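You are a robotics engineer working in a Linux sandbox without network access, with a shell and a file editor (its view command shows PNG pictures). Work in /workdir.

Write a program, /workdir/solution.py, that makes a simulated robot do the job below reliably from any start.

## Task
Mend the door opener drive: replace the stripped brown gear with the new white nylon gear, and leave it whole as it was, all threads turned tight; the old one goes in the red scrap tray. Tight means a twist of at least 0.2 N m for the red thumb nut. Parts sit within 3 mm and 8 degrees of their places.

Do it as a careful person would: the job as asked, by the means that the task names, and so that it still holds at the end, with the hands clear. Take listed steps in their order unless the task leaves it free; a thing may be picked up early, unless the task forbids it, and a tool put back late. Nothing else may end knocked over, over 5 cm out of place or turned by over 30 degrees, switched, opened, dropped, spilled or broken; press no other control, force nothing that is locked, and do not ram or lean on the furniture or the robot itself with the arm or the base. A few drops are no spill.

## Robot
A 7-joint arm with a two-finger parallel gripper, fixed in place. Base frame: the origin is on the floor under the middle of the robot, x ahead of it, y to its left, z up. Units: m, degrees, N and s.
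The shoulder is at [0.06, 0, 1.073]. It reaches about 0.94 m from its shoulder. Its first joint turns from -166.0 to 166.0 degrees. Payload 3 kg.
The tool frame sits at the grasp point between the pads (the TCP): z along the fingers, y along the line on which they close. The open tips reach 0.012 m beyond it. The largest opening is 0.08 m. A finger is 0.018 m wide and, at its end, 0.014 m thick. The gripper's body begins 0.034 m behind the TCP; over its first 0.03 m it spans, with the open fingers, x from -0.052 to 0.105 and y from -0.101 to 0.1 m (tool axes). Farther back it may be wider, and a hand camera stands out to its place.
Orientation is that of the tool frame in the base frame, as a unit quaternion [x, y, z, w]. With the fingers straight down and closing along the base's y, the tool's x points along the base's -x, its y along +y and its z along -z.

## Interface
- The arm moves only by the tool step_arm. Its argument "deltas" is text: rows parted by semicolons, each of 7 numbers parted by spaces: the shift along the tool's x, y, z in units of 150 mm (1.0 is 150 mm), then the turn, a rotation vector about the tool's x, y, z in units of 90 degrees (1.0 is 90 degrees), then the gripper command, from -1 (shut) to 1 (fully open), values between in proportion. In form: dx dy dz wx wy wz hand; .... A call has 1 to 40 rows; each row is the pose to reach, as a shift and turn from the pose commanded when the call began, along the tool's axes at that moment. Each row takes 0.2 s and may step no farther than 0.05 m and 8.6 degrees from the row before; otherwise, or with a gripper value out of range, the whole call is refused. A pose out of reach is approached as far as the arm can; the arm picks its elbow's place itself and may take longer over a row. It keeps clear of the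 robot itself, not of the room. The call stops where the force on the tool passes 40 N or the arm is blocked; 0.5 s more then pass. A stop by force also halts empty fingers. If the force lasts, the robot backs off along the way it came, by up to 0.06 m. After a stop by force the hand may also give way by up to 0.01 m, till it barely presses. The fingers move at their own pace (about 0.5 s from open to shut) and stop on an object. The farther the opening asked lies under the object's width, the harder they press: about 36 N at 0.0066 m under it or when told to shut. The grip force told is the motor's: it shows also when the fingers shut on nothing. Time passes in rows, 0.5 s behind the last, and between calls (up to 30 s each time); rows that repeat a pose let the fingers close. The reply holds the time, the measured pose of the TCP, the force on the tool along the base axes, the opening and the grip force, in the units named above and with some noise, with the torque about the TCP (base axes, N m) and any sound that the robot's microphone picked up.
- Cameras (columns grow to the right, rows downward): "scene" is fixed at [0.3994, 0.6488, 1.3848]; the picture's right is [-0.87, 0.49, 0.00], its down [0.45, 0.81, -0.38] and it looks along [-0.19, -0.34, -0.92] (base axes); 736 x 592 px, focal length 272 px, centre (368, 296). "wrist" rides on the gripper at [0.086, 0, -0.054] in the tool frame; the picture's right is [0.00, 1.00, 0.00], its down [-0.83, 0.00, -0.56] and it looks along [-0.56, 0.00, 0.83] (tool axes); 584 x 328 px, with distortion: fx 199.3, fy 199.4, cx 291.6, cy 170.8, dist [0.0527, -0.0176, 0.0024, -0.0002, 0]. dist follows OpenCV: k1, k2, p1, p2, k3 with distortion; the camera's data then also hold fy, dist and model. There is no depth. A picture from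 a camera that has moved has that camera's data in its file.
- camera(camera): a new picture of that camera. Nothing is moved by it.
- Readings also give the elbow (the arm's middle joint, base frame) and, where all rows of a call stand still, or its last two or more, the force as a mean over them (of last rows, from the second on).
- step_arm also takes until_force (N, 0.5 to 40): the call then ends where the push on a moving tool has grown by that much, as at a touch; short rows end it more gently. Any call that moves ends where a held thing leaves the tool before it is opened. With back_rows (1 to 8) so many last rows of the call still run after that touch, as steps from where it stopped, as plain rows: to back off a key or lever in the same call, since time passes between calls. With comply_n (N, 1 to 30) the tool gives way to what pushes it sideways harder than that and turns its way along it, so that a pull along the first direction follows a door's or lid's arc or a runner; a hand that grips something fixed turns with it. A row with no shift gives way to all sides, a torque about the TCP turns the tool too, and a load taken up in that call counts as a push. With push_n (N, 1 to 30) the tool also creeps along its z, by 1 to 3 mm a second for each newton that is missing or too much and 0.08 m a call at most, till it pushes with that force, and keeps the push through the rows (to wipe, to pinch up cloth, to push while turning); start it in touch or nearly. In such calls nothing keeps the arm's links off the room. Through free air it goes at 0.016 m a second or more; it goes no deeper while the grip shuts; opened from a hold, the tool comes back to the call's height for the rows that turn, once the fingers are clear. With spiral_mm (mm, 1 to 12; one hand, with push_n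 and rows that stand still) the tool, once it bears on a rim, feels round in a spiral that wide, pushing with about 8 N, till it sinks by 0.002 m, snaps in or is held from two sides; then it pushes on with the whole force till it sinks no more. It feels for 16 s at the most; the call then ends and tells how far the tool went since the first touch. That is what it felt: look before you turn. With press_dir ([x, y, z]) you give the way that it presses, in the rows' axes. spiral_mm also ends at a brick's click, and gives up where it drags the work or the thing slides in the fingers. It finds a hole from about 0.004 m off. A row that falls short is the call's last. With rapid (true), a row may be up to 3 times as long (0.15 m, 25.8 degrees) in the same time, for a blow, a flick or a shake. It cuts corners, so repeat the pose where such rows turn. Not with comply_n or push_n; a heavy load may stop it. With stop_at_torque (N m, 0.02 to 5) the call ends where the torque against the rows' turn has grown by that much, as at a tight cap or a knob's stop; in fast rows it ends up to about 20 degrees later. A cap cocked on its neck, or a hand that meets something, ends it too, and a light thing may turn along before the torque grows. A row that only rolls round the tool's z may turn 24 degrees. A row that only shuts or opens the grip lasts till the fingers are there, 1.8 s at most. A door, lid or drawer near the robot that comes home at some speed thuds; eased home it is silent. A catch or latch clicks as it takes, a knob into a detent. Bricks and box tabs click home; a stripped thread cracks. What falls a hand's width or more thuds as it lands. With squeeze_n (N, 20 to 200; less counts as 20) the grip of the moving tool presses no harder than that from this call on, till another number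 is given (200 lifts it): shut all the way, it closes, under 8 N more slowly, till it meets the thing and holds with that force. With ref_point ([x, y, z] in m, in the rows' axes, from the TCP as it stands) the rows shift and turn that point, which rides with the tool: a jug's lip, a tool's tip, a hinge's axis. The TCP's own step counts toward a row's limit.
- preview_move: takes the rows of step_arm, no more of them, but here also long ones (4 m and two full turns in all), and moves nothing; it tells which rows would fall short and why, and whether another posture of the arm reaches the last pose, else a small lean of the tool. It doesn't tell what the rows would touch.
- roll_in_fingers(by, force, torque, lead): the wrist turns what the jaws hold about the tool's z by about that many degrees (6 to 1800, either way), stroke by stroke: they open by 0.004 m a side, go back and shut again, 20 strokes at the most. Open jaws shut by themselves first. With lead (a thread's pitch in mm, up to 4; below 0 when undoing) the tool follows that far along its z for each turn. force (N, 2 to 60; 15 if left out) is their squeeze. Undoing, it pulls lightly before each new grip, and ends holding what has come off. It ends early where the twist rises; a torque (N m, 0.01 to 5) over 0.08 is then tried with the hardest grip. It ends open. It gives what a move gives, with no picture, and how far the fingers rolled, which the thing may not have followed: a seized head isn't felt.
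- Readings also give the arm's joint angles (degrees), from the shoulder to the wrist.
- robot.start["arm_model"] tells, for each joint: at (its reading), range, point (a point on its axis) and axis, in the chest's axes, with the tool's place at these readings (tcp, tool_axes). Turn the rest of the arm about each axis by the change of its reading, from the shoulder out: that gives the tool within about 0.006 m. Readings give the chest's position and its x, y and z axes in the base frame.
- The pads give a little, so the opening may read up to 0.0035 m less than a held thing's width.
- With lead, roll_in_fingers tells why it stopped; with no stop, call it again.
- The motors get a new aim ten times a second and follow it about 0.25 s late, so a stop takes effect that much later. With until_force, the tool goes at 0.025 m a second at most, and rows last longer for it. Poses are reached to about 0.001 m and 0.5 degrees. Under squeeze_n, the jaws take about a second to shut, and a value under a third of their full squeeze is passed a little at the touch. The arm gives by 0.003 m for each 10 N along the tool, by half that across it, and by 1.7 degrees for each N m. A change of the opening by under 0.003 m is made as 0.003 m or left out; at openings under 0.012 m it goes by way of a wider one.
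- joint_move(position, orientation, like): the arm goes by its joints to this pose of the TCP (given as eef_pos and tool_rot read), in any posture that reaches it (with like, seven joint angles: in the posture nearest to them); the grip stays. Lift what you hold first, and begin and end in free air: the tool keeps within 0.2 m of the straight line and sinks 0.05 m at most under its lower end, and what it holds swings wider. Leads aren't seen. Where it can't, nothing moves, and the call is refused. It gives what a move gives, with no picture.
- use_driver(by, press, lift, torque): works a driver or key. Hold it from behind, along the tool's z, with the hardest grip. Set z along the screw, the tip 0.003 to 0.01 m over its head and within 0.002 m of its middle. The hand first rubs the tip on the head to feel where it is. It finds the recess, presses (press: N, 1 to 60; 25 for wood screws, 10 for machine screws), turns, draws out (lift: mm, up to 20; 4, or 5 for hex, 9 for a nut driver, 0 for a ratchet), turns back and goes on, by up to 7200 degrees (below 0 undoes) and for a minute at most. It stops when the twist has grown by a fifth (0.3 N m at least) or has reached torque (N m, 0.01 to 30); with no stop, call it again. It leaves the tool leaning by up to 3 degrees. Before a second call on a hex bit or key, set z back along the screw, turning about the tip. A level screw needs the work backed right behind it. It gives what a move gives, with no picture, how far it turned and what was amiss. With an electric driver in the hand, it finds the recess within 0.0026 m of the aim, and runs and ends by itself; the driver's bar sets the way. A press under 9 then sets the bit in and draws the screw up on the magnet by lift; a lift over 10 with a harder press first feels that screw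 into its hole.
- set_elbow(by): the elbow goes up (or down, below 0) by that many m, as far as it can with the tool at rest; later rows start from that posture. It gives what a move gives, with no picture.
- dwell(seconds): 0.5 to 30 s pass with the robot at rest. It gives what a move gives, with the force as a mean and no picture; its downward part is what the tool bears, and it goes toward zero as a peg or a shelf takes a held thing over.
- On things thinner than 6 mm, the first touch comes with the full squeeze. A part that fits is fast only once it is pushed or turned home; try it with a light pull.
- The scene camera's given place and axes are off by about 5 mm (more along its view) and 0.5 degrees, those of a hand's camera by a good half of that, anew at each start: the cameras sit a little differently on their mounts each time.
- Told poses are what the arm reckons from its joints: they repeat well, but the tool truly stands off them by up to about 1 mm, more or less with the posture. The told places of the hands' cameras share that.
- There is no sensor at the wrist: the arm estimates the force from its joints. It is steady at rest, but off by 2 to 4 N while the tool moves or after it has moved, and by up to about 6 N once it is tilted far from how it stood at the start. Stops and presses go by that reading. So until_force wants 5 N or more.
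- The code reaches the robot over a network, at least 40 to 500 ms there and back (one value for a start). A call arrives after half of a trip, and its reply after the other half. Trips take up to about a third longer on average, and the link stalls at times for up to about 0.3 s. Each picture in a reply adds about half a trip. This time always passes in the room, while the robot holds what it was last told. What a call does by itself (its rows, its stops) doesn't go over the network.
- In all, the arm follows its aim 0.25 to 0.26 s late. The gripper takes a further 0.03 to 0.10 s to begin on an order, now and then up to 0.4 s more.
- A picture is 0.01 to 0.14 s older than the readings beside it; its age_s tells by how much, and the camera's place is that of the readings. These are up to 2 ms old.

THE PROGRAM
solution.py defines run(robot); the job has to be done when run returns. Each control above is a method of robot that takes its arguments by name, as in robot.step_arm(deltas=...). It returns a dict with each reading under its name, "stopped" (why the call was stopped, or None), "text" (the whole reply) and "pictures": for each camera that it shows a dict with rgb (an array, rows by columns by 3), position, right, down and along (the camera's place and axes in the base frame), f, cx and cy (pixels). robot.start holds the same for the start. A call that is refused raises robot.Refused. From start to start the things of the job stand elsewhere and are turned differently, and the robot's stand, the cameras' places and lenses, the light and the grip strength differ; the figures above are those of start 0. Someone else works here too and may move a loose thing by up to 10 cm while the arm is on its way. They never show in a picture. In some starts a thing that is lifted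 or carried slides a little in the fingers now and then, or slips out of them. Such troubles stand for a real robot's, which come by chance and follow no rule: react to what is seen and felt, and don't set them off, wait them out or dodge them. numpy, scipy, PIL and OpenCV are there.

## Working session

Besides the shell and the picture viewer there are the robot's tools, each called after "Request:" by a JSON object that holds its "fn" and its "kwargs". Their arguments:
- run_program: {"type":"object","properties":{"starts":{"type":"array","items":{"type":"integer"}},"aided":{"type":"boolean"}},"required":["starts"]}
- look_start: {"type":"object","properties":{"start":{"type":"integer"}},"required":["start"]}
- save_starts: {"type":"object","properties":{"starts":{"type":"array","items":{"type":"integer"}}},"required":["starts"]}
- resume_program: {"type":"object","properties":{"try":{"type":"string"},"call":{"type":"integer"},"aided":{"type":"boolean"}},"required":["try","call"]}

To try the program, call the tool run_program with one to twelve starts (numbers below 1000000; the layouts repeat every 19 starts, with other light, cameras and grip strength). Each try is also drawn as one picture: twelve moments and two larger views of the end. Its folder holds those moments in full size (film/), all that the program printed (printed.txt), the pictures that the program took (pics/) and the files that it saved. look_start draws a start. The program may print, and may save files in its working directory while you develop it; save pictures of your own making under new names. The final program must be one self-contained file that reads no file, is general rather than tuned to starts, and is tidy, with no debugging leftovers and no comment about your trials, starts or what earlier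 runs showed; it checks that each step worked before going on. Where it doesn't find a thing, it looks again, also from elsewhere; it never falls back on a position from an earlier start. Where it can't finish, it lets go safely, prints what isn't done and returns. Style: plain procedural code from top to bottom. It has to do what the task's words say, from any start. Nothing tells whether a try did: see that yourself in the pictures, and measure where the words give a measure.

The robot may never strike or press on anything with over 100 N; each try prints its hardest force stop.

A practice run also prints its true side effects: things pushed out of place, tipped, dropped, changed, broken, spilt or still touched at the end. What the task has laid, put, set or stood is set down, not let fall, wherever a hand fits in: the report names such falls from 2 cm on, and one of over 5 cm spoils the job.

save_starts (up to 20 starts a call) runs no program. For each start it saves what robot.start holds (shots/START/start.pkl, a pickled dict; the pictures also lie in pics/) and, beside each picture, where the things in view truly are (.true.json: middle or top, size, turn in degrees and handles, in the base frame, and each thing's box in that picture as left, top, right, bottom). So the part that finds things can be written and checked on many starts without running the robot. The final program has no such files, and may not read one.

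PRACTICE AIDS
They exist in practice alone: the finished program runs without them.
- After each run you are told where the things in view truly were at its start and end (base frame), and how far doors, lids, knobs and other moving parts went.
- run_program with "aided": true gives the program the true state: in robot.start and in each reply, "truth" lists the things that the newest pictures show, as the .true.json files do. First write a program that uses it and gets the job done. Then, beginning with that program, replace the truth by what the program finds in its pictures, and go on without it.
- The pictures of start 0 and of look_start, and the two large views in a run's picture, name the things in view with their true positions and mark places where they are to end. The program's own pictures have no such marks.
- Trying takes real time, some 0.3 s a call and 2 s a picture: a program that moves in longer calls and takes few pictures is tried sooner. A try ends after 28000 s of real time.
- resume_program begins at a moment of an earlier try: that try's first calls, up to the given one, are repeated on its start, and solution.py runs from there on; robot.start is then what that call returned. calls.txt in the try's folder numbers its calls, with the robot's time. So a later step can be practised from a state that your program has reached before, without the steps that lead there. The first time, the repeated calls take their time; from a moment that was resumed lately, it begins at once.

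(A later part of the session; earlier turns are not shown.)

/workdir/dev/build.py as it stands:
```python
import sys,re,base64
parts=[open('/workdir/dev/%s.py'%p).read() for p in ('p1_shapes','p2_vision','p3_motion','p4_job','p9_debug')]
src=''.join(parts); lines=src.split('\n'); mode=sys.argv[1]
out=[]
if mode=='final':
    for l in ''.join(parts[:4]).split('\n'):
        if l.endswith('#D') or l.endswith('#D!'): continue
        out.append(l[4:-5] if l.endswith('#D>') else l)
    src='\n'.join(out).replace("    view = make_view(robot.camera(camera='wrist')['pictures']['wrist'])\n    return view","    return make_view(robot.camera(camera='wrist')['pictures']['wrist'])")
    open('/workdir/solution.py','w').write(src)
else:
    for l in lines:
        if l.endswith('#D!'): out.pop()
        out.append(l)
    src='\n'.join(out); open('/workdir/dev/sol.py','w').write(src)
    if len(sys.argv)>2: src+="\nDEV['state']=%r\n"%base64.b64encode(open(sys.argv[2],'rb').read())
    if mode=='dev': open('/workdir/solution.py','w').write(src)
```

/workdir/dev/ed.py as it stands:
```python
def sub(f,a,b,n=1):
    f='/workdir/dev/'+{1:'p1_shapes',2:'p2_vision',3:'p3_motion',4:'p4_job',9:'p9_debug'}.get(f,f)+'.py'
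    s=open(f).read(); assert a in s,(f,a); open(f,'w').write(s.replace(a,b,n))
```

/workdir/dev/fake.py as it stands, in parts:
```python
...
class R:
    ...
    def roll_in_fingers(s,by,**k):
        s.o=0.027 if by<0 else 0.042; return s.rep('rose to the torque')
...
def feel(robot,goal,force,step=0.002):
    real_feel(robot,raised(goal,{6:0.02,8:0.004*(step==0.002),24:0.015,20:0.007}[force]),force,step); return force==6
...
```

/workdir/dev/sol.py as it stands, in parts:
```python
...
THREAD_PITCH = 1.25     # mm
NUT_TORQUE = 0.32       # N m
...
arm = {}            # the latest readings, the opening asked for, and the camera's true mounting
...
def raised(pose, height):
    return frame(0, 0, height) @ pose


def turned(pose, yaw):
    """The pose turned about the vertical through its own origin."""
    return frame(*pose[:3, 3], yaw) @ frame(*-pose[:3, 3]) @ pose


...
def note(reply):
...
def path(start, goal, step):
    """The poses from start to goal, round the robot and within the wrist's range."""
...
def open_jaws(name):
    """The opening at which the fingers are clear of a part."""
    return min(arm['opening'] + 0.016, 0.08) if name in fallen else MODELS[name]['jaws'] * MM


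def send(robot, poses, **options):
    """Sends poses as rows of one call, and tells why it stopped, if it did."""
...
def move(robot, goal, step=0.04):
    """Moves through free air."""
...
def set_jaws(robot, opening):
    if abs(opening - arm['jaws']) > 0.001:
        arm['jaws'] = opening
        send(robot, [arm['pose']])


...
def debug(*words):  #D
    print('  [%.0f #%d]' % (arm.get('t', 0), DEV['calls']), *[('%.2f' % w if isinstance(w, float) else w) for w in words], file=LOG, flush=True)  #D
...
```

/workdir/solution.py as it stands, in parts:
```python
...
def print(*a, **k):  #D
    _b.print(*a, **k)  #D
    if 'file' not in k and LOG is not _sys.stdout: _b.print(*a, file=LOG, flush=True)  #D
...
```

```bash
cd /workdir && cat > /tmp/e.py <<'EOF'
import sys; sys.path.insert(0,'/workdir/dev')
from ed import sub
sub(3,"""    arm.update(pose=pose, opening=reply['opening'], wrist=-reply['joint angles'][6])
""","""    arm.update(pose=pose, opening=reply['opening'], wrist=-reply['joint angles'][6],
               torque=reply['torque'][2])
""")
sub(4,"""def tighten(robot, name, tool):
""",'''def snug(robot, name, tool):
    """Turns a nut on in short steps with the hardest grip; tells whether it is tight."""
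    move(robot, raised(turned(tool, 44), 0.002))
    set_jaws(robot, 0.0)
    torques = []
    while len(torques) < 11 and sum(torques[-3:]) / 3 < 2 * TIGHT:
        send(robot, [turned(arm['pose'], -8)] * 2)
        torques.append(arm['torque'])
    debug('snug', np.array(torques))  #D
    set_jaws(robot, open_jaws(name))
    return np.mean(sorted(torques)[-3:]) > 1.25 * TIGHT


def tighten(robot, name, tool):
''')
sub(4,"""        stopped = note(robot.roll_in_fingers(by=1800, force=30, torque=NUT_TORQUE,
                                             lead=THREAD_PITCH))
""","""        stopped = note(robot.roll_in_fingers(by=1800, force=30, torque=1.6 * TIGHT,
                                             lead=THREAD_PITCH))
""")
sub(4,"""        if stopped and 'rose to the torque' in stopped:
""","""        if stopped and snug(robot, name, tool):
""")
sub(1,"NUT_TORQUE = 0.32       # N m\n","TIGHT = 0.2             # N m\n")
sub('fake',"ft_force=0,torque=0,","ft_force=0,torque=[0,0,0.35],")
EOF
python3 /tmp/e.py && python3 dev/build.py dev && python3 dev/fake.py 0 3 7 2>&1 | tail -8; grep -h "roll_in" runs/033_start7[0-2]/calls.txt | cut -c1-260 | head -14; grep -ho "stopped[^']*" runs/03[013]_*/log.txt | sed 's/[0-9.]\+/N/g' | sort | uniq -c | sort -rn | head
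```

```text
Traceback (most recent call last):
  File "/workdir/dev/fake.py", line 39, in <module>
    L=log(s); T={t['name']:t for l in L for t in l['truth']}; out=[]
  File "/workdir/dev/d.py", line 12, in log
    return pickle.load(open(f'/workdir/runs/{"011" if s <= 12 else "012"}_start{s}/log.pkl', 'rb'))
                       ~~~~^^^^^^^^^^^^^^^^^^^^^^^^^^^^^^^^^^^^^^^^^^^^^^^^^^^^^^^^^^^^^^^^^^^^^^^
FileNotFoundError: [Errno 2] No such file or directory: '/workdir/runs/011_start0/log.pkl'
37 135.3 s roll_in_fingers
40 210.0 s roll_in_fingers
43 241.9 s roll_in_fingers
60 351.5 s roll_in_fingers
63 425.9 s roll_in_fingers
66 456.3 s roll_in_fingers
290 948.8 s roll_in_fingers
292 1019.0 s roll_in_fingers
294 1039.9 s roll_in_fingers
312 1133.9 s roll_in_fingers
314 1201.7 s roll_in_fingers
316 1230.9 s roll_in_fingers
38 134.7 s roll_in_fingers
41 208.4 s roll_in_fingers
    514 stopped in row N: the force on the tool changed by as much as was asked; the commanded pose now lies on the row
     72 stopped: it has come off its thread and is still held
     66 stopped: the twist at the wrist rose to the torque asked for
     19 stopped in row N: the held thing left the tool; the commanded pose is now the measured one
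      2 stopped in row N: the force on the tool passed its limit at N N (the readings are from after the stop); the commanded pose is now the measured one
      1 stopped in row N: it sank and bears again, or is held from two sides; the commanded pose is now the measured one
```

```bash
cd /workdir && python3 dev/fake.py 1 3 7 2>&1 | tail -8
```

```text
The drive is mended and the old gear is in the scrap tray.
1 t 425 calls 254 cpu 10
The drive is mended and the old gear is in the scrap tray.
3 t 421 calls 254 cpu 10 tray tw21 lean10 str0.687 clr58| tray tw21 lean10 str0.687 clr66| tray tw21 lean10 str0.687 clr46|
The drive is mended and the old gear is in the scrap tray.
7 t 433 calls 259 cpu 11
```

Request:
{"fn": "run_program", "kwargs": {"starts": [76,77,78,79,80,81,82,83,84,85,86,87], "aided": true}}

```text
start 76: the program ran to its end; ended at 1224 s after 383 calls; force stops 0; side effects: none; picture: runs/037_start76/film.png
truly, at the start (base frame, m): white nylon gear middle [0.76, 0.534, 0.754], turned -2.0 degrees; output gear middle [0.534, 0.582, 0.854], turned -40.0 degrees; gear bridge middle [0.514, 0.599, 0.858], turned -40.0 degrees; thrust collar middle [0.504, 0.607, 0.846], turned -40.0 degrees; red thumb nut middle [0.445, 0.656, 0.873], turned -40.0 degrees; red thumb nut middle [0.582, 0.542, 0.873], turned -40.0 degrees; drive sprocket middle [0.534, 0.582, 0.879], turned -40.0 degrees; stripped brown gear middle [0.504, 0.607, 0.826], turned -40.0 degrees; scrap tray top [0.287, 0.767, 0.744], turned -76.0 degrees
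truly, at the end (base frame, m): white nylon gear middle [0.504, 0.606, 0.826], turned -112.0 degrees; output gear middle [0.533, 0.582, 0.854], turned -39.0 degrees; gear bridge middle [0.513, 0.598, 0.858], turned -40.0 degrees; red thumb nut middle [0.445, 0.656, 0.873], turned -155.0 degrees; red thumb nut middle [0.582, 0.541, 0.873], turned 157.0 degrees; drive sprocket middle [0.533, 0.581, 0.879], turned -38.0 degrees; stripped brown gear middle [0.294, 0.751, 0.758], turned -40.0 degrees; scrap tray top [0.287, 0.767, 0.744], turned -76.0 degrees; motor pinion middle [0.475, 0.631, 0.819], turned to 0.0 degrees (shut 0.0, open 360.0)
truly, parts that move: motor pinion turns from 0 (shut) to 360 (open) degrees: 0 at the start, 0 to 0 on the way, 0 at the end
Trying again: the sprocket slipped.
Trying again: the white gear sits askew in the fingers.
Trying again: the fingers missed the collar.
The drive is mended and the old gear is in the scrap tray.

start 77: the program ran to its end; ended at 1139 s after 321 calls; force stops 0; side effects: none; picture: runs/037_start77/film.png
truly, at the start (base frame, m): white nylon gear middle [0.787, 0.256, 0.754], turned -5.0 degrees; output gear middle [0.599, 0.374, 0.854], turned -44.0 degrees; gear bridge middle [0.58, 0.392, 0.858], turned -44.0 degrees; thrust collar middle [0.571, 0.4, 0.846], turned -44.0 degrees; red thumb nut middle [0.515, 0.453, 0.873], turned -44.0 degrees; red thumb nut middle [0.644, 0.33, 0.873], turned -44.0 degrees; drive sprocket middle [0.599, 0.374, 0.879], turned -44.0 degrees; stripped brown gear middle [0.571, 0.4, 0.826], turned -44.0 degrees; scrap tray top [0.444, 0.55, 0.744], turned -45.0 degrees; motor pinion middle [0.544, 0.426, 0.819], turned to 0.0 degrees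 (shut 0.0, open 360.0); door opener drive middle [0.58, 0.392, 0.809], turned -44.0 degrees
truly, at the end (base frame, m): white nylon gear middle [0.571, 0.399, 0.826], turned 64.0 degrees; output gear middle [0.598, 0.373, 0.854], turned -44.0 degrees; gear bridge middle [0.579, 0.391, 0.858], turned -44.0 degrees; red thumb nut middle [0.515, 0.453, 0.873], turned -168.0 degrees; red thumb nut middle [0.643, 0.329, 0.873], turned 146.0 degrees; drive sprocket middle [0.598, 0.373, 0.879], turned -46.0 degrees; stripped brown gear middle [0.45, 0.556, 0.758], turned -69.0 degrees; scrap tray top [0.444, 0.55, 0.744], turned -45.0 degrees; motor pinion middle [0.543, 0.426, 0.819], turned to -0.0 degrees (shut 0.0, open 360.0); door opener drive middle [0.579, 0.391, 0.809], turned -44.0 degrees; red scrap tray middle [0.444, 0.55, 0.755], turned -45.0 degrees
truly, parts that move: motor pinion turns from 0 (shut) to 360 (open) degrees: 0 at the start, 0 to 0 on the way, -0 at the end
The drive is mended and the old gear is in the scrap tray.

start 78: the program ran to its end; ended at 1293 s after 353 calls; force stops 0; side effects: none; picture: runs/037_start78/film.png
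truly, at the start (base frame, m): white nylon gear middle [0.61, 0.45, 0.754], turned -168.0 degrees; output gear middle [0.438, 0.538, 0.854], turned -38.0 degrees; gear bridge middle [0.417, 0.554, 0.858], turned -38.0 degrees; red thumb nut middle [0.347, 0.608, 0.873], turned -38.0 degrees; red thumb nut middle [0.488, 0.499, 0.873], turned -38.0 degrees; drive sprocket middle [0.438, 0.538, 0.879], turned -38.0 degrees; stripped brown gear middle [0.408, 0.561, 0.826], turned -38.0 degrees; scrap tray top [0.19, 0.629, 0.744], turned -35.0 degrees
truly, at the end (base frame, m): white nylon gear middle [0.407, 0.56, 0.826], turned -147.0 degrees; output gear middle [0.437, 0.537, 0.854], turned -38.0 degrees; gear bridge middle [0.417, 0.553, 0.858], turned -38.0 degrees; red thumb nut middle [0.347, 0.608, 0.873], turned -145.0 degrees; red thumb nut middle [0.487, 0.498, 0.873], turned -159.0 degrees; drive sprocket middle [0.437, 0.537, 0.879], turned -40.0 degrees; stripped brown gear middle [0.175, 0.641, 0.758], turned -44.0 degrees; scrap tray top [0.19, 0.629, 0.744], turned -35.0 degrees; motor pinion middle [0.377, 0.584, 0.819], turned to 0.0 degrees (shut 0.0, open 360.0); red scrap tray middle [0.19, 0.629, 0.755], turned -35.0 degrees; door opener drive middle [0.417, 0.553, 0.809], turned -38.0 degrees
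truly, parts that move: motor pinion turns from 0 (shut) to 360 (open) degrees: 0 at the start, 0 to 0 on the way, 0 at the end
Trying again: the sprocket slipped.
Trying again: the collar slipped.
The drive is mended and the old gear is in the scrap tray.

start 79: the program ran to its end; ended at 1174 s after 352 calls; force stops 1, the hardest at 41 N; side effects: none; picture: runs/037_start79/film.png
truly, at the start (base frame, m): white nylon gear middle [0.762, 0.305, 0.754], turned -123.0 degrees; output gear middle [0.601, 0.535, 0.854], turned -38.0 degrees; gear bridge middle [0.581, 0.551, 0.858], turned -38.0 degrees; red thumb nut middle [0.511, 0.606, 0.873], turned -38.0 degrees; red thumb nut middle [0.651, 0.496, 0.873], turned -38.0 degrees; drive sprocket middle [0.602, 0.534, 0.879], turned -38.0 degrees; stripped brown gear middle [0.572, 0.558, 0.826], turned -38.0 degrees; scrap tray top [0.404, 0.729, 0.744], turned -19.0 degrees; motor pinion middle [0.542, 0.582, 0.819], turned to 0.0 degrees (shut 0.0, open 360.0)
truly, at the end (base frame, m): white nylon gear middle [0.571, 0.557, 0.826], turned -76.0 degrees; output gear middle [0.601, 0.534, 0.854], turned -36.0 degrees; gear bridge middle [0.581, 0.55, 0.858], turned -39.0 degrees; red thumb nut middle [0.511, 0.606, 0.873], turned 175.0 degrees; red thumb nut middle [0.65, 0.495, 0.873], turned 139.0 degrees; drive sprocket middle [0.601, 0.534, 0.879], turned -35.0 degrees; stripped brown gear middle [0.385, 0.728, 0.758], turned -28.0 degrees; scrap tray top [0.404, 0.729, 0.744], turned -19.0 degrees; motor pinion middle [0.542, 0.581, 0.819], turned to 0.0 degrees (shut 0.0, open 360.0)
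truly, parts that move: motor pinion turns from 0 (shut) to 360 (open) degrees: 0 at the start, 0 to 0 on the way, 0 at the end
Trying again: the sprocket does not snap home.
The drive is mended and the old gear is in the scrap tray.

start 80: the program ran to its end; ended at 1139 s after 333 calls; force stops 0; side effects: none; picture: runs/037_start80/film.png
truly, at the start (base frame, m): white nylon gear middle [0.558, 0.069, 0.754], turned -125.0 degrees; output gear middle [0.616, 0.279, 0.854], turned -57.0 degrees; gear bridge middle [0.601, 0.301, 0.858], turned -57.0 degrees; red thumb nut middle [0.553, 0.375, 0.873], turned -57.0 degrees; red thumb nut middle [0.65, 0.226, 0.873], turned -57.0 degrees; drive sprocket middle [0.616, 0.279, 0.879], turned -57.0 degrees; stripped brown gear middle [0.595, 0.311, 0.826], turned -57.0 degrees; scrap tray top [0.381, 0.503, 0.744], turned -95.0 degrees; red scrap tray middle [0.381, 0.503, 0.755], turned -95.0 degrees
truly, at the end (base frame, m): white nylon gear middle [0.594, 0.31, 0.826], turned -57.0 degrees; output gear middle [0.615, 0.278, 0.854], turned -56.0 degrees; gear bridge middle [0.601, 0.3, 0.858], turned -57.0 degrees; red thumb nut middle [0.552, 0.375, 0.873], turned -164.0 degrees; red thumb nut middle [0.649, 0.226, 0.873], turned 160.0 degrees; drive sprocket middle [0.615, 0.278, 0.879], turned -54.0 degrees; stripped brown gear middle [0.385, 0.522, 0.758], turned -59.0 degrees; scrap tray top [0.381, 0.503, 0.744], turned -95.0 degrees; red scrap tray middle [0.381, 0.503, 0.755], turned -95.0 degrees; motor pinion middle [0.573, 0.342, 0.819], turned to 0.0 degrees (shut 0.0, open 360.0); door opener drive middle [0.601, 0.3, 0.809], turned -57.0 degrees
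truly, parts that move: motor pinion turns from 0 (shut) to 360 (open) degrees: 0 at the start, 0 to 0 on the way, 0 at the end
The drive is mended and the old gear is in the scrap tray.

start 81: the program ran to its end; ended at 1169 s after 326 calls; force stops 0; side effects: none; picture: runs/037_start81/film.png
truly, at the start (base frame, m): white nylon gear middle [0.73, 0.398, 0.754], turned -47.0 degrees; output gear middle [0.546, 0.462, 0.854], turned -47.0 degrees; gear bridge middle [0.528, 0.481, 0.858], turned -47.0 degrees; red thumb nut middle [0.468, 0.546, 0.873], turned -47.0 degrees; red thumb nut middle [0.589, 0.415, 0.873], turned -47.0 degrees; drive sprocket middle [0.546, 0.461, 0.879], turned -47.0 degrees; stripped brown gear middle [0.52, 0.489, 0.826], turned -47.0 degrees; scrap tray top [0.396, 0.672, 0.744], turned -78.0 degrees
truly, at the end (base frame, m): white nylon gear middle [0.519, 0.488, 0.826], turned 25.0 degrees; output gear middle [0.545, 0.461, 0.854], turned -47.0 degrees; gear bridge middle [0.528, 0.48, 0.858], turned -47.0 degrees; red thumb nut middle [0.467, 0.545, 0.873], turned -152.0 degrees; red thumb nut middle [0.588, 0.415, 0.873], turned 171.0 degrees; drive sprocket middle [0.546, 0.46, 0.879], turned -46.0 degrees; stripped brown gear middle [0.401, 0.655, 0.758], turned -72.0 degrees; scrap tray top [0.396, 0.672, 0.744], turned -78.0 degrees; motor pinion middle [0.494, 0.517, 0.819], turned to 0.0 degrees (shut 0.0, open 360.0); door opener drive middle [0.528, 0.48, 0.809], turned -47.0 degrees
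truly, parts that move: motor pinion turns from 0 (shut) to 360 (open) degrees: 0 at the start, 0 to 0 on the way, 0 at the end
The drive is mended and the old gear is in the scrap tray.

start 82: the program ran to its end; ended at 1262 s after 390 calls; force stops 0; side effects: none; picture: runs/037_start82/film.png
truly, at the start (base frame, m): white nylon gear middle [0.709, 0.339, 0.754], turned 28.0 degrees; output gear middle [0.6, 0.461, 0.854], turned -52.0 degrees; gear bridge middle [0.584, 0.481, 0.858], turned -52.0 degrees; red thumb nut middle [0.529, 0.551, 0.873], turned -52.0 degrees; red thumb nut middle [0.638, 0.411, 0.873], turned -52.0 degrees; drive sprocket middle [0.6, 0.46, 0.879], turned -52.0 degrees; stripped brown gear middle [0.576, 0.491, 0.826], turned -52.0 degrees; scrap tray top [0.397, 0.655, 0.744], turned -36.0 degrees; motor pinion middle [0.553, 0.521, 0.819], turned to 0.0 degrees (shut 0.0, open 360.0); red scrap tray middle [0.397, 0.655, 0.755], turned -36.0 degrees; door opener drive middle [0.584, 0.481, 0.809], turned -52.0 degrees
truly, at the end (base frame, m): white nylon gear middle [0.576, 0.49, 0.826], turned 20.0 degrees; output gear middle [0.599, 0.46, 0.854], turned 145.0 degrees; gear bridge middle [0.583, 0.481, 0.858], turned -52.0 degrees; red thumb nut middle [0.529, 0.551, 0.873], turned -174.0 degrees; red thumb nut middle [0.638, 0.41, 0.873], turned 161.0 degrees; drive sprocket middle [0.599, 0.46, 0.879], turned -50.0 degrees; stripped brown gear middle [0.395, 0.65, 0.758], turned -60.0 degrees; scrap tray top [0.397, 0.655, 0.744], turned -36.0 degrees; motor pinion middle [0.553, 0.52, 0.819], turned to 0.0 degrees (shut 0.0, open 360.0)
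truly, parts that move: motor pinion turns from 0 (shut) to 360 (open) degrees: 0 at the start, 0 to 0 on the way, 0 at the end
Trying again: the output gear slipped.
Trying again: the sprocket slipped.
The drive is mended and the old gear is in the scrap tray.

start 83: the program ran to its end; ended at 1189 s after 359 calls; force stops 0; side effects: none; picture: runs/037_start83/film.png
truly, at the start (base frame, m): white nylon gear middle [0.603, -0.203, 0.754], turned -90.0 degrees; output gear middle [0.623, 0.07, 0.854], turned -76.0 degrees; gear bridge middle [0.617, 0.095, 0.858], turned -76.0 degrees; red thumb nut middle [0.595, 0.181, 0.873], turned -76.0 degrees; red thumb nut middle [0.639, 0.009, 0.873], turned -76.0 degrees; drive sprocket middle [0.623, 0.069, 0.879], turned -76.0 degrees; stripped brown gear middle [0.614, 0.107, 0.826], turned -76.0 degrees; scrap tray top [0.53, 0.399, 0.744], turned -43.0 degrees; motor pinion middle [0.605, 0.143, 0.819], turned to 0.0 degrees (shut 0.0, open 360.0); door opener drive middle [0.617, 0.095, 0.809], turned -76.0 degrees
truly, at the end (base frame, m): white nylon gear middle [0.614, 0.106, 0.826], turned -4.0 degrees; output gear middle [0.622, 0.07, 0.854], turned -76.0 degrees; gear bridge middle [0.616, 0.095, 0.858], turned -76.0 degrees; red thumb nut middle [0.595, 0.181, 0.873], turned -177.0 degrees; red thumb nut middle [0.638, 0.009, 0.873], turned 152.0 degrees; drive sprocket middle [0.623, 0.069, 0.879], turned -76.0 degrees; stripped brown gear middle [0.535, 0.403, 0.758], turned -82.0 degrees; scrap tray top [0.53, 0.399, 0.744], turned -43.0 degrees; motor pinion middle [0.604, 0.143, 0.819], turned to 0.0 degrees (shut 0.0, open 360.0); red scrap tray middle [0.53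, 0.399, 0.755], turned -43.0 degrees; door opener drive middle [0.616, 0.095, 0.809], turned -76.0 degrees
truly, parts that move: motor pinion turns from 0 (shut) to 360 (open) degrees: 0 at the start, 0 to 0 on the way, 0 at the end
Trying again: the sprocket slipped.
Trying again: the motor-side nut slid in the fingers.
The drive is mended and the old gear is in the scrap tray.

start 84: the program ran to its end; ended at 1226 s after 345 calls; force stops 0; side effects: none; picture: runs/037_start84/film.png
truly, at the start (base frame, m): white nylon gear middle [0.625, 0.223, 0.754], turned 63.0 degrees; output gear middle [0.66, 0.411, 0.854], turned -53.0 degrees; gear bridge middle [0.644, 0.432, 0.858], turned -53.0 degrees; red thumb nut middle [0.591, 0.503, 0.873], turned -53.0 degrees; red thumb nut middle [0.697, 0.361, 0.873], turned -53.0 degrees; drive sprocket middle [0.66, 0.411, 0.879], turned -53.0 degrees; stripped brown gear middle [0.637, 0.442, 0.826], turned -53.0 degrees; scrap tray top [0.48, 0.656, 0.744], turned -57.0 degrees
truly, at the end (base frame, m): white nylon gear middle [0.637, 0.441, 0.826], turned 126.0 degrees; output gear middle [0.659, 0.41, 0.854], turned -53.0 degrees; gear bridge middle [0.643, 0.431, 0.858], turned -54.0 degrees; red thumb nut middle [0.591, 0.503, 0.873], turned -177.0 degrees; red thumb nut middle [0.696, 0.36, 0.873], turned -154.0 degrees; drive sprocket middle [0.659, 0.41, 0.879], turned -51.0 degrees; stripped brown gear middle [0.491, 0.641, 0.758], turned -66.0 degrees; scrap tray top [0.48, 0.656, 0.744], turned -57.0 degrees; motor pinion middle [0.614, 0.472, 0.819], turned to -0.0 degrees (shut 0.0, open 360.0)
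truly, parts that move: motor pinion turns from 0 (shut) to 360 (open) degrees: 0 at the start, 0 to 0 on the way, -0 at the end
The drive is mended and the old gear is in the scrap tray.

start 85: the program ran to its end; ended at 1119 s after 328 calls; force stops 0; side effects: none; picture: runs/037_start85/film.png
truly, at the start (base frame, m): white nylon gear middle [0.587, 0.451, 0.754], turned 124.0 degrees; output gear middle [0.395, 0.495, 0.854], turned -32.0 degrees; gear bridge middle [0.372, 0.508, 0.858], turned -32.0 degrees; red thumb nut middle [0.297, 0.555, 0.873], turned -32.0 degrees; red thumb nut middle [0.448, 0.462, 0.873], turned -32.0 degrees; drive sprocket middle [0.395, 0.494, 0.879], turned -32.0 degrees; stripped brown gear middle [0.362, 0.515, 0.826], turned -32.0 degrees; scrap tray top [0.134, 0.676, 0.744], turned -54.0 degrees; motor pinion middle [0.33, 0.535, 0.819], turned to 0.0 degrees (shut 0.0, open 360.0); door opener drive middle [0.372, 0.508, 0.809], turned -32.0 degrees
truly, at the end (base frame, m): white nylon gear middle [0.362, 0.514, 0.826], turned -140.0 degrees; output gear middle [0.394, 0.494, 0.854], turned -31.0 degrees; gear bridge middle [0.372, 0.507, 0.858], turned -32.0 degrees; red thumb nut middle [0.296, 0.554, 0.873], turned -137.0 degrees; red thumb nut middle [0.448, 0.461, 0.873], turned -164.0 degrees; drive sprocket middle [0.394, 0.493, 0.879], turned -30.0 degrees; stripped brown gear middle [0.147, 0.661, 0.758], turned -48.0 degrees; scrap tray top [0.134, 0.676, 0.744], turned -54.0 degrees; motor pinion middle [0.329, 0.534, 0.819], turned to -0.0 degrees (shut 0.0, open 360.0); door opener drive middle [0.372, 0.507, 0.809], turned -32.0 degrees; red scrap tray middle [0.134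, 0.676, 0.755], turned -54.0 degrees
truly, parts that move: motor pinion turns from 0 (shut) to 360 (open) degrees: 0 at the start, 0 to 0 on the way, -0 at the end
The drive is mended and the old gear is in the scrap tray.

start 86: the program ran to its end; ended at 1296 s after 404 calls; force stops 0; side effects: none; picture: runs/037_start86/film.png
truly, at the start (base frame, m): white nylon gear middle [0.699, 0.317, 0.754], turned -163.0 degrees; output gear middle [0.595, 0.458, 0.854], turned -41.0 degrees; gear bridge middle [0.576, 0.475, 0.858], turned -41.0 degrees; red thumb nut middle [0.509, 0.534, 0.873], turned -41.0 degrees; red thumb nut middle [0.643, 0.417, 0.873], turned -41.0 degrees; drive sprocket middle [0.596, 0.458, 0.879], turned -41.0 degrees; stripped brown gear middle [0.567, 0.483, 0.826], turned -41.0 degrees; scrap tray top [0.322, 0.613, 0.744], turned -54.0 degrees; motor pinion middle [0.538, 0.508, 0.819], turned to 0.0 degrees (shut 0.0, open 360.0); door opener drive middle [0.576, 0.475, 0.809], turned -41.0 degrees
truly, at the end (base frame, m): white nylon gear middle [0.567, 0.483, 0.826], turned -149.0 degrees; output gear middle [0.595, 0.458, 0.854], turned -40.0 degrees; gear bridge middle [0.575, 0.475, 0.858], turned -41.0 degrees; red thumb nut middle [0.509, 0.534, 0.873], turned -173.0 degrees; red thumb nut middle [0.642, 0.416, 0.873], turned 74.0 degrees; drive sprocket middle [0.595, 0.458, 0.879], turned -38.0 degrees; stripped brown gear middle [0.324, 0.614, 0.758], turned -63.0 degrees; scrap tray top [0.322, 0.613, 0.744], turned -54.0 degrees; red scrap tray middle [0.322, 0.613, 0.755], turned -54.0 degrees; motor pinion middle [0.538, 0.508, 0.819], turned to -0.0 degrees (shut 0.0, open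 360.0)
truly, parts that move: motor pinion turns from 0 (shut) to 360 (open) degrees: 0 at the start, 0 to 0 on the way, -0 at the end
Trying again: the output-side nut slipped.
Trying again: the white gear slipped.
Trying again: the white gear slipped.
The drive is mended and the old gear is in the scrap tray.

start 87: the program ran to its end; ended at 1211 s after 327 calls; force stops 0; side effects: none; picture: runs/037_start87/film.png
truly, at the start (base frame, m): white nylon gear middle [0.641, 0.442, 0.754], turned 159.0 degrees; output gear middle [0.467, 0.539, 0.854], turned -39.0 degrees; gear bridge middle [0.447, 0.555, 0.858], turned -39.0 degrees; red thumb nut middle [0.377, 0.61, 0.873], turned -39.0 degrees; red thumb nut middle [0.516, 0.499, 0.873], turned -39.0 degrees; drive sprocket middle [0.467, 0.538, 0.879], turned -39.0 degrees; stripped brown gear middle [0.437, 0.562, 0.826], turned -39.0 degrees; scrap tray top [0.226, 0.689, 0.744], turned -28.0 degrees
truly, at the end (base frame, m): white nylon gear middle [0.437, 0.562, 0.826], turned -147.0 degrees; output gear middle [0.467, 0.539, 0.854], turned -38.0 degrees; gear bridge middle [0.447, 0.555, 0.858], turned -38.0 degrees; red thumb nut middle [0.377, 0.61, 0.873], turned -146.0 degrees; red thumb nut middle [0.516, 0.499, 0.873], turned 175.0 degrees; drive sprocket middle [0.467, 0.538, 0.879], turned -34.0 degrees; stripped brown gear middle [0.231, 0.697, 0.758], turned -53.0 degrees; scrap tray top [0.226, 0.689, 0.744], turned -28.0 degrees; motor pinion middle [0.407, 0.586, 0.819], turned to 0.0 degrees (shut 0.0, open 360.0); door opener drive middle [0.446, 0.555, 0.809], turned -39.0 degrees; red scrap tray middle [0.226, 0.689, 0.755], turned -28.0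 degrees
truly, parts that move: motor pinion turns from 0 (shut) to 360 (open) degrees: 0 at the start, 0 to 0 on the way, 0 at the end
The drive is mended and the old gear is in the scrap tray.
```

```bash
cd /workdir && for r in runs/037_start*; do echo $r $(grep -ho " g [0-9.]* " $r/log.txt | sort -k2 -n | tail -1); grep -h "snug" $r/log.txt | cut -c1-200; done; grep -n "snap home" runs/037_start79/log.txt | head -2
```

```text
runs/037_start76 g 44.30
  [989 #324] snug [0.44 0.8 ]
  [1176 #351] snug [0.66 0.35 0.23]
runs/037_start77 g 42.30
  [904 #258] snug [0.21 0.42 0.63]
  [1090 #288] snug [0.59 0.35 0.09 0.66 0.38 0.44]
runs/037_start78 g 47.00
  [1021 #290] snug [0.43 0.11 0.38 0.41 0.36 0.21 0.24 0.6  0.24 0.23 0.3 ]
  [1232 #318] snug [0.16 0.51 0.7 ]
runs/037_start79 g 39.20
  [889 #265] snug [0.47 0.28 0.11 0.54 0.49 0.4 ]
  [1079 #294] snug [0.24 0.03 0.49 0.55 0.38]
runs/037_start80 g 40.30
  [899 #266] snug [-0.06  0.35  0.56  0.27  0.34 -0.3   0.43  0.12  0.24  0.05  0.36]
  [1094 #302] snug [ 0.18  0.4   0.26  0.08  0.09  0.48  0.2   0.3  -0.07  0.49  0.17]
runs/037_start81 g 41.30
  [926 #265] snug [0.32 0.39 0.65]
  [1118 #293] snug [0.2  0.73 0.42]
runs/037_start82 g 45.10
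  [968 #293] snug [ 0.04 -0.18  0.48  0.6   0.38]
  [1166 #328] snug [ 0.37 -0.01  0.17  0.53  0.44  0.15 -0.09  0.28  0.38  0.19 -0.05]
runs/037_start83 g 35.30
  [924 #277] snug [0.58 0.66]
  [1144 #327] snug [ 0.33  0.18  0.27 -0.03  0.72  0.56]
runs/037_start84 g 47.30
  [980 #283] snug [0.56 0.46 0.59]
  [1176 #313] snug [0.52 0.39 0.01 0.54 0.52 0.42]
runs/037_start85 g 40.90
  [888 #269] snug [ 0.27  0.53  0.06 -0.02  0.2   0.48  0.3  -0.07  0.27  0.36  0.3 ]
  [1076 #296] snug [0.42 0.61 0.42]
runs/037_start86 g 47.40
  [1054 #345] snug [0.61 0.4  0.17 0.56 0.6 ]
  [1248 #372] snug [0.61 0.71]
runs/037_start87 g 36.20
  [965 #266] snug [0.3  0.16 0.65 0.42]
  [1158 #294] snug [0.06 0.32 0.64 0.37]
268:Trying again: the sprocket does not snap home.
269:  [1111 #314] mishap the sprocket does not snap home
```

```bash
cd /workdir && sed -n 255,300p runs/037_start79/log.txt | cut -c1-330
```

```text
  [1083 #299]    reply (1, {}) z 948.7 F [0.2, 0.9, -0.8] T [-0.16, 0.01, 0.01] open 38.9 g 0.10 []
  [1085 #301] inspect sprocket bench [ 0.28 -0.19  0.21  0.    0.    0.15] edges 0.52
  [1085 #301]    truth sprocket [-0.4 -0.8  0.1  0.5] tilt 0 edges 0.52
  [1088 #302]    reply (12, {'until_force': 8}) z 788.6 F [1.2, 1.2, -0.1] T [-0.1, 0.3, 0.03] open 38.9 g 0.10 []
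  [1091 #303]    reply (9, {'until_force': 8}) z 758.1 F [-0.1, 1.2, 0.1] T [-0.17, 0.0, 0.14] open 38.9 g 0.10 []
  [1092 #304]    reply (1, {}) z 758.3 F [-0.6, 0.8, 1.0] T [-0.02, 0.06, 0.05] open 23.3 g 19.40 []
  [1092 #305] in hand sprocket [ 0.43  0.29 -0.    0.    0.    1.1 ] edges 0.55
  [1097 #309] drive moved [-0.07 -0.16 -0.38  0.    0.   -0.07] edges 0.74
  [1097 #309] in hand sprocket [ 0.5   0.14 -0.   -0.   -0.01 -1.89] edges 0.49
  [1103 #312]    reply (15, {'until_force': 8}) z 889.7 F [0.3, 0.7, 1.5] T [-0.05, 0.13, -0.01] open 23.0 g 38.00 ["stopped in row 15: the force on the tool changed by as much as was asked; the commanded pose now lies on the row's line, as far along as the tool got"]
  [1103 #312] slide on sprocket high by -0.06 off [0.11 0.74]
  [1107 #313]    reply (17, {'until_force': 24}) z 889.6 F [-0.4, -0.8, 3.5] T [0.01, 0.1, 0.09] open 23.0 g 37.50 ["stopped in row 16: the force on the tool changed by as much as was asked; the commanded pose now lies on the row's line, as far along as the tool got"]
  [1111 #314]    reply (17, {'until_force': 34}) z 889.0 F [-7.3, -8.6, 25.1] T [-0.09, 0.33, 0.03] open 23.0 g 37.50 []
Trying again: the sprocket does not snap home.
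  [1111 #314] mishap the sprocket does not snap home
  [1122 #319]    reply (13, {'until_force': 8}) z 772.7 F [0.5, 0.2, -1.6] T [-0.12, 0.17, 0.05] open 22.8 g 37.40 []
  [1126 #320]    reply (36, {'until_force': 6}) z 759.3 F [0.0, 0.2, 0.4] T [-0.07, 0.03, 0.07] open 22.8 g 36.50 ["stopped in row 16: the force on the tool changed by as much as was asked; the commanded pose now lies on the row's line, as far along as the tool got"]
  [1126 #320] set down sprocket True high by 1.54
  [1128 #322]    reply (1, {}) z 760.3 F [0.3, 0.5, 0.1] T [-0.02, 0.04, 0.08] open 39.6 g 0.10 []
  [1131 #326] inspect sprocket bench [1.03 0.23 0.24 0.   0.   3.75] edges 0.51
  [1131 #326]    truth sprocket [-0.8 -1.3 -0.2 -0.7] tilt 0 edges 0.51
  [1136 #328]    reply (12, {'until_force': 8}) z 787.6 F [1.5, -0.4, 0.4] T [-0.02, 0.15, 0.15] open 39.6 g 0.00 []
  [1138 #329]    reply (9, {'until_force': 8}) z 758.3 F [1.3, 0.1, -0.1] T [-0.16, 0.22, 0.15] open 39.6 g 0.00 []
  [1139 #330]    reply (1, {}) z 758.3 F [1.3, 0.1, -0.1] T [-0.16, 0.21, 0.14] open 23.3 g 19.10 []
  [1139 #331] in hand sprocket [-0.03  0.16  0.    0.    0.    1.69] edges 0.58
  [1144 #335] drive moved [-0.28 -0.11 -0.17  0.    0.    0.06] edges 0.75
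  [1144 #335] in hand sprocket [ 0.22  0.06  0.    0.   -0.    0.05] edges 0.51
  [1149 #337]    reply (14, {'until_force': 8}) z 889.7 F [0.2, 0.6, 0.8] T [-0.18, -0.01, 0.12] open 22.8 g 37.40 ["stopped in row 14: the force on the tool changed by as much as was asked; the commanded pose now lies on the row's line, as far along as the tool got"]
  [1149 #337] slide on sprocket high by -0.36 off [ 0.04 -0.04]
  [1153 #338]    reply (17, {'until_force': 24}) z 889.1 F [-4.8, -4.1, 21.8] T [-0.26, 0.03, 0.12] open 22.8 g 37.50 []
  [1156 #339]    reply (17, {'until_force': 34}) z 888.5 F [-2.9, -3.4, 5.4] T [-0.19, 0.21, 0.21] open 22.8 g 37.20 ['heard: snap', 'stopped in row 12: the force on the tool passed its limit at 41 N (the readings are from after the stop); the commanded pose is now the measured one']
  [1156 #339] pressed, high by 0.44
  [1158 #340]    reply (1, {}) z 888.3 F [0.6, -0.2, -0.2] T [-0.05, 0.05, 0.17] open 39.8 g 0.00 []
  [1160 #343] drive moved [ 0.27  0.06 -0.21  0.    0.   -0.04] edges 0.73
  [1160 #343]    height -1.05
  [1160 #343] inspect sprocket drive [ 0.01  0.01  0.   -0.   -0.    2.84] edges 0.52
  [1160 #343]    truth sprocket [ 0.7 -0.4 -0.5 -0.7] tilt 0 edges 0.52
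  [1162 #344]    reply (1, {}) z 958.0 F [0.9, 1.3, -0.3] T [-0.26, 0.33, -0.05] open 79.7 g 0.10 []
  [1164 #346] inspect tray bench [ 0.13  1.99  0.25 -0.    0.   -0.19] edges 0.72
  [1164 #346]    truth tray [ 1.9  1.1 -1.6  0.1] tilt 0 edges 0.72
  [1166 #347]    reply (1, {}) z 898.5 F [1.0, 0.2, -1.5] T [0.03, 0.17, -0.02] open 43.7 g 0.00 []
  [1169 #349] inspect brown gear tray [ 1.96 -1.53 -0.17  0.    0.    0.23] edges 0.54
  [1169 #349]    truth brown gear [ 0.4  0.4 -1.1  0.3] tilt 0 edges 0.54
The drive is mended and the old gear is in the scrap tray.
  [1170 #350]    reply (1, {}) z 842.5 F [0.9, 0.3, -0.1] T [-0.13, 0.06, -0.13] open 57.8 g 0.10 []
```

View /workdir/runs/037_start79/film.png

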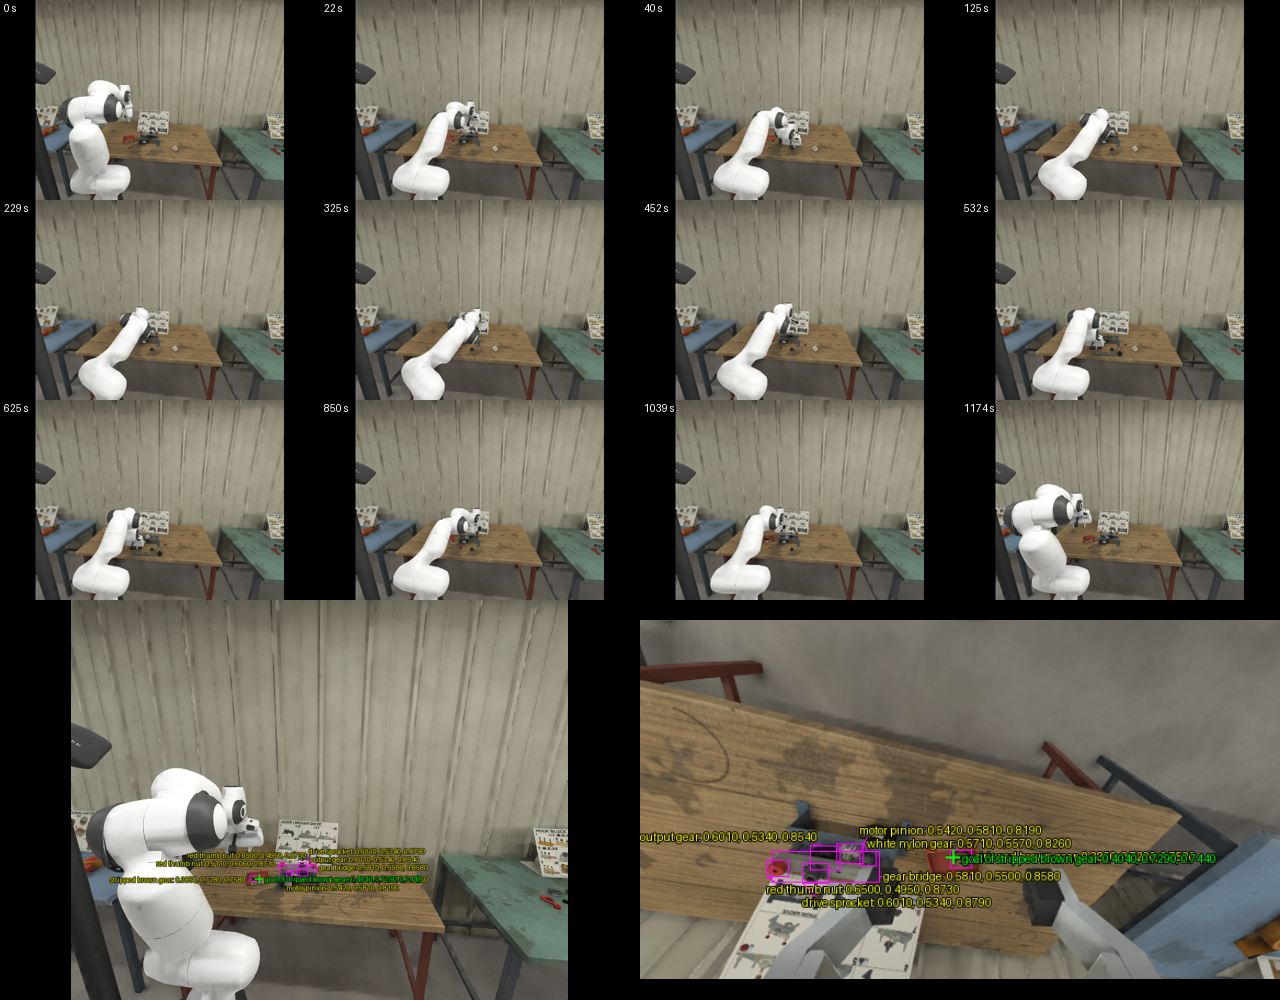

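```bash
cd /workdir && for r in runs/03[0137]_start*; do echo -n "${r#runs/} "; grep -h "until_force': [23]4" $r/log.txt | sed -e "s/.*until_force': \([0-9]*\)}) z \([0-9.]*\) F \[[^,]*, [^,]*, \([^]]*\)\].* g [0-9.]* /\1:\2,F\3,/" -e "s/\"stopped in row \([0-9]*\).*/row\1/" -e "s/'stopped in row \([0-9]*\).*/LIMIT\1/" | tr '\n' ' '; echo; done
```

```text
030_start41 24:888.6,F2.7,['heard: snap', row17 
030_start42 
030_start43 24:887.9,F0.0,['heard: snap', row16 
030_start44 24:889.4,F0.7,[row15 34:888.2,F22.9,['heard: snap'] 
030_start45 24:888.2,F2.3,['heard: snap', row13 
030_start46 24:888.4,F3.0,['heard: snap', row16 
030_start47 24:889.3,F3.5,[row13 34:888.1,F30.8,['heard: snap'] 
030_start48 24:888.6,F2.7,['heard: snap', row17 
030_start49 24:888.3,F-0.5,['heard: snap', row16 
030_start50 
030_start51 24:889.4,F1.2,['heard: snap', row17 
030_start52 24:888.7,F5.2,['heard: snap', row14 
031_start50 
031_start53 24:888.4,F0.4,['heard: snap', row15 
031_start54 24:888.5,F1.4,['heard: snap', row16 
031_start55 24:891.0,F4.0,[row16 34:889.6,F24.2,['heard: snap'] 
031_start56 24:886.5,F22.3,['heard: snap'] 
031_start57 24:888.4,F2.6,['heard: snap', row16 
031_start58 24:888.6,F3.3,['heard: snap', row15 
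031_start59 24:888.2,F2.0,['heard: snap', row14 
031_start60 24:888.1,F23.5,['heard: snap'] 
031_start61 24:886.3,F1.9,['heard: snap', row16 
031_start62 24:888.5,F2.9,['heard: snap', row15 
031_start63 24:888.8,F2.4,['heard: snap', row17 
033_start64 24:888.3,F0.8,['heard: snap', row14 
033_start65 24:887.2,F1.8,['heard: snap', row17 
033_start66 24:886.8,F0.2,['heard: snap', row15 
033_start67 24:888.4,F-0.5,['heard: snap', row16 
033_start68 24:889.1,F1.6,['heard: snap', row15 
033_start69 24:889.7,F3.8,[row16 34:888.4,F26.6,['heard: snap'] 
033_start70 24:890.1,F1.6,[row15 34:888.8,F25.1,['heard: snap'] 
033_start71 24:886.3,F0.8,['heard: snap', row17 
033_start72 24:888.7,F2.5,['heard: snap', row14 
033_start73 24:886.8,F22.8,['heard: snap'] 
033_start74 24:888.8,F5.8,['heard: snap', row17 
033_start75 24:888.0,F3.3,['heard: snap', row17 
037_start76 24:888.1,F2.3,['heard: snap', row17 
037_start77 24:887.1,F1.1,['heard: snap', row16 
037_start78 24:889.6,F2.0,[row15 34:888.3,F28.2,['heard: snap'] 
037_start79 24:889.6,F3.5,[row16 34:889.0,F25.1,[] 24:889.1,F21.8,[] 34:888.5,F5.4,['heard: snap', LIMIT12 
037_start80 24:888.6,F1.9,['heard: snap', row14 
037_start81 24:888.2,F2.9,['heard: snap', row15 
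037_start82 24:888.9,F-0.6,['heard: snap', row16 
037_start83 24:888.3,F3.0,['heard: snap', row15 
037_start84 24:889.2,F3.9,['heard: snap', row17 
037_start85 24:888.6,F0.9,['heard: snap', row15 
037_start86 24:888.4,F3.8,['heard: snap', row17 
037_start87 24:887.4,F0.3,['heard: snap', row17 
```

```bash
cd /workdir && cat > /tmp/e.py <<'EOF'
import sys; sys.path.insert(0,'/workdir/dev')
from ed import sub
sub(4,"""    for force in (24, 34):
        feel(robot, raised(arm['pose'], -0.015), force, 0.001)
""","""    for force in (24, 33):
        feel(robot, raised(arm['pose'], -0.03), force, 0.001)
""")
sub('fake',"24:0.015","24:0.03")
EOF
python3 /tmp/e.py && python3 dev/build.py lib && python3 dev/fake.py 1 2>&1 | tail -2 && python3 dev/build.py final && wc solution.py && awk 'length>100{print FILENAME":"FNR": "length}' solution.py; python3 -m pyflakes solution.py 2>&1 | head; grep -n "debug\|tell(\|DEV\|#D\|open(\|trace\|truth" solution.py; python3 - <<'EOF'
import ast,re
src=open('/workdir/solution.py').read(); t=ast.parse(src)
names=[n.name for n in t.body if isinstance(n,ast.FunctionDef)]+[x.id for n in t.body if isinstance(n,ast.Assign) for tt in n.targets for x in ast.walk(tt) if isinstance(x,ast.Name)]
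loads=[n.id for n in ast.walk(t) if isinstance(n,ast.Name) and isinstance(n.ctx,ast.Load)]
print('unused',[n for n in names if n not in loads])
for f in t.body:
    if isinstance(f,ast.FunctionDef):
        st={n.id for n in ast.walk(f) if isinstance(n,ast.Name) and isinstance(n.ctx,ast.Store)}|{a.arg for a in f.args.args}
        ld={n.id for n in ast.walk(f) if isinstance(n,ast.Name) and isinstance(n.ctx,ast.Load)}
        if st-ld-{'_'}: print(f.name,st-ld-{'_'})
        if st&set(names): print('shadow',f.name,st&set(names))
EOF
```

```text
The drive is mended and the old gear is in the scrap tray.
1 t 425 calls 254 cpu 10
 1466  8278 65010 solution.py
solution.py:291: 101
solution.py:509: 102
solution.py:532: 101
solution.py:646: 101
solution.py:997: 101
solution.py:1131: 101
solution.py:1285: 102
solution.py:1291: 101
python3.13: No module named pyflakes
unused ['run']
shadow fit_silhouettes {'fit'}
free_place {'corner'}
set_down {'pose'}
```

```bash
cd /workdir && awk 'length>100{print FNR": "$0}' solution.py; sed -n '/^def look/,/^def to_polar/p;/^def run/,$p' solution.py; sed -n 340,352p solution.py
```

```text
291:     return np.maximum(outer, -solid_distance(shape['hollow'], local)) if 'hollow' in shape else outer
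509:               'brass': -blue - 0.2, 'brown': np.minimum(red - blue + 0.4 * grooves - 0.2, 0.33 - red),
532:                        + sample(outside, project(view, apply(pose, outer) + shifts[:, None])).mean(1)
646:     if (np.linalg.inv(pose) @ view['camera'])[2, 3] < 0.06 or sample(view['free'], pixels).min() < 1:
997:     point = apply(frame(*pose_of('drive')[:2, 3], bench['height'], front_yaw()), [back, along, 0.36])
1131:     in_tray = solid_distance(MODELS['tray']['solids'], apply(np.linalg.inv(pose_of('tray')), middle))
1285:     touched = feel(robot, raised(tool, 0.014), 8, 0.003) or feel(robot, raised(tool, -0.02), 6, 0.001)
1291:     let_go(robot, name, holder, part if name in fallen else frame(*part[:2, 3], floor, yaw_of(part)))
def look(robot):
    return make_view(robot.camera(camera='wrist')['pictures']['wrist'])


def to_polar(tool):
def run(robot):
    things.clear()
    fallen.clear()
    fastened.clear()
    bench.update(height=BENCH_HEIGHT, blocked=[])
    arm.update(mount=np.eye(4), jaws=0.08, snapped=False)
    note(robot.start)
    steps = [(name, 'bench') for name in COVERING] + [('brown gear', 'tray')]
    steps += [(name, 'drive') for name in ('white gear', *reversed(COVERING))]
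    try:
        find_drive(robot)
        find_leaflet(robot)
        locate(robot, 'tray')
        locate(robot, 'white gear')
        while steps:
            if steps[0][0] == 'white gear':
                inspect(robot, 'pinion')
            bring(robot, *steps[0])
            steps.pop(0)
        bring(robot, 'brown gear', 'tray')      # in case someone has moved it meanwhile
        print('The drive is mended and the old gear is in the scrap tray.')
    except (RuntimeError, robot.Refused) as trouble:
        print('Stopped: %s.' % trouble)
        print('Not done: %s.' % ', '.join('%s to the %s' % step for step in steps))
    withdraw(robot)

def front_yaw():
    """The direction square to the drive that points to the robot's side."""
    drive = pose_of('drive')
    inward = azimuth(drive[:3, 3]) + 180
    return inward + wrap(yaw_of(drive) - 90 - inward, 180)


# Seeing

def make_view(picture):
    axes = np.column_stack([picture['right'], picture['down'], picture['along']])
    camera = frame(*picture['position'])
```

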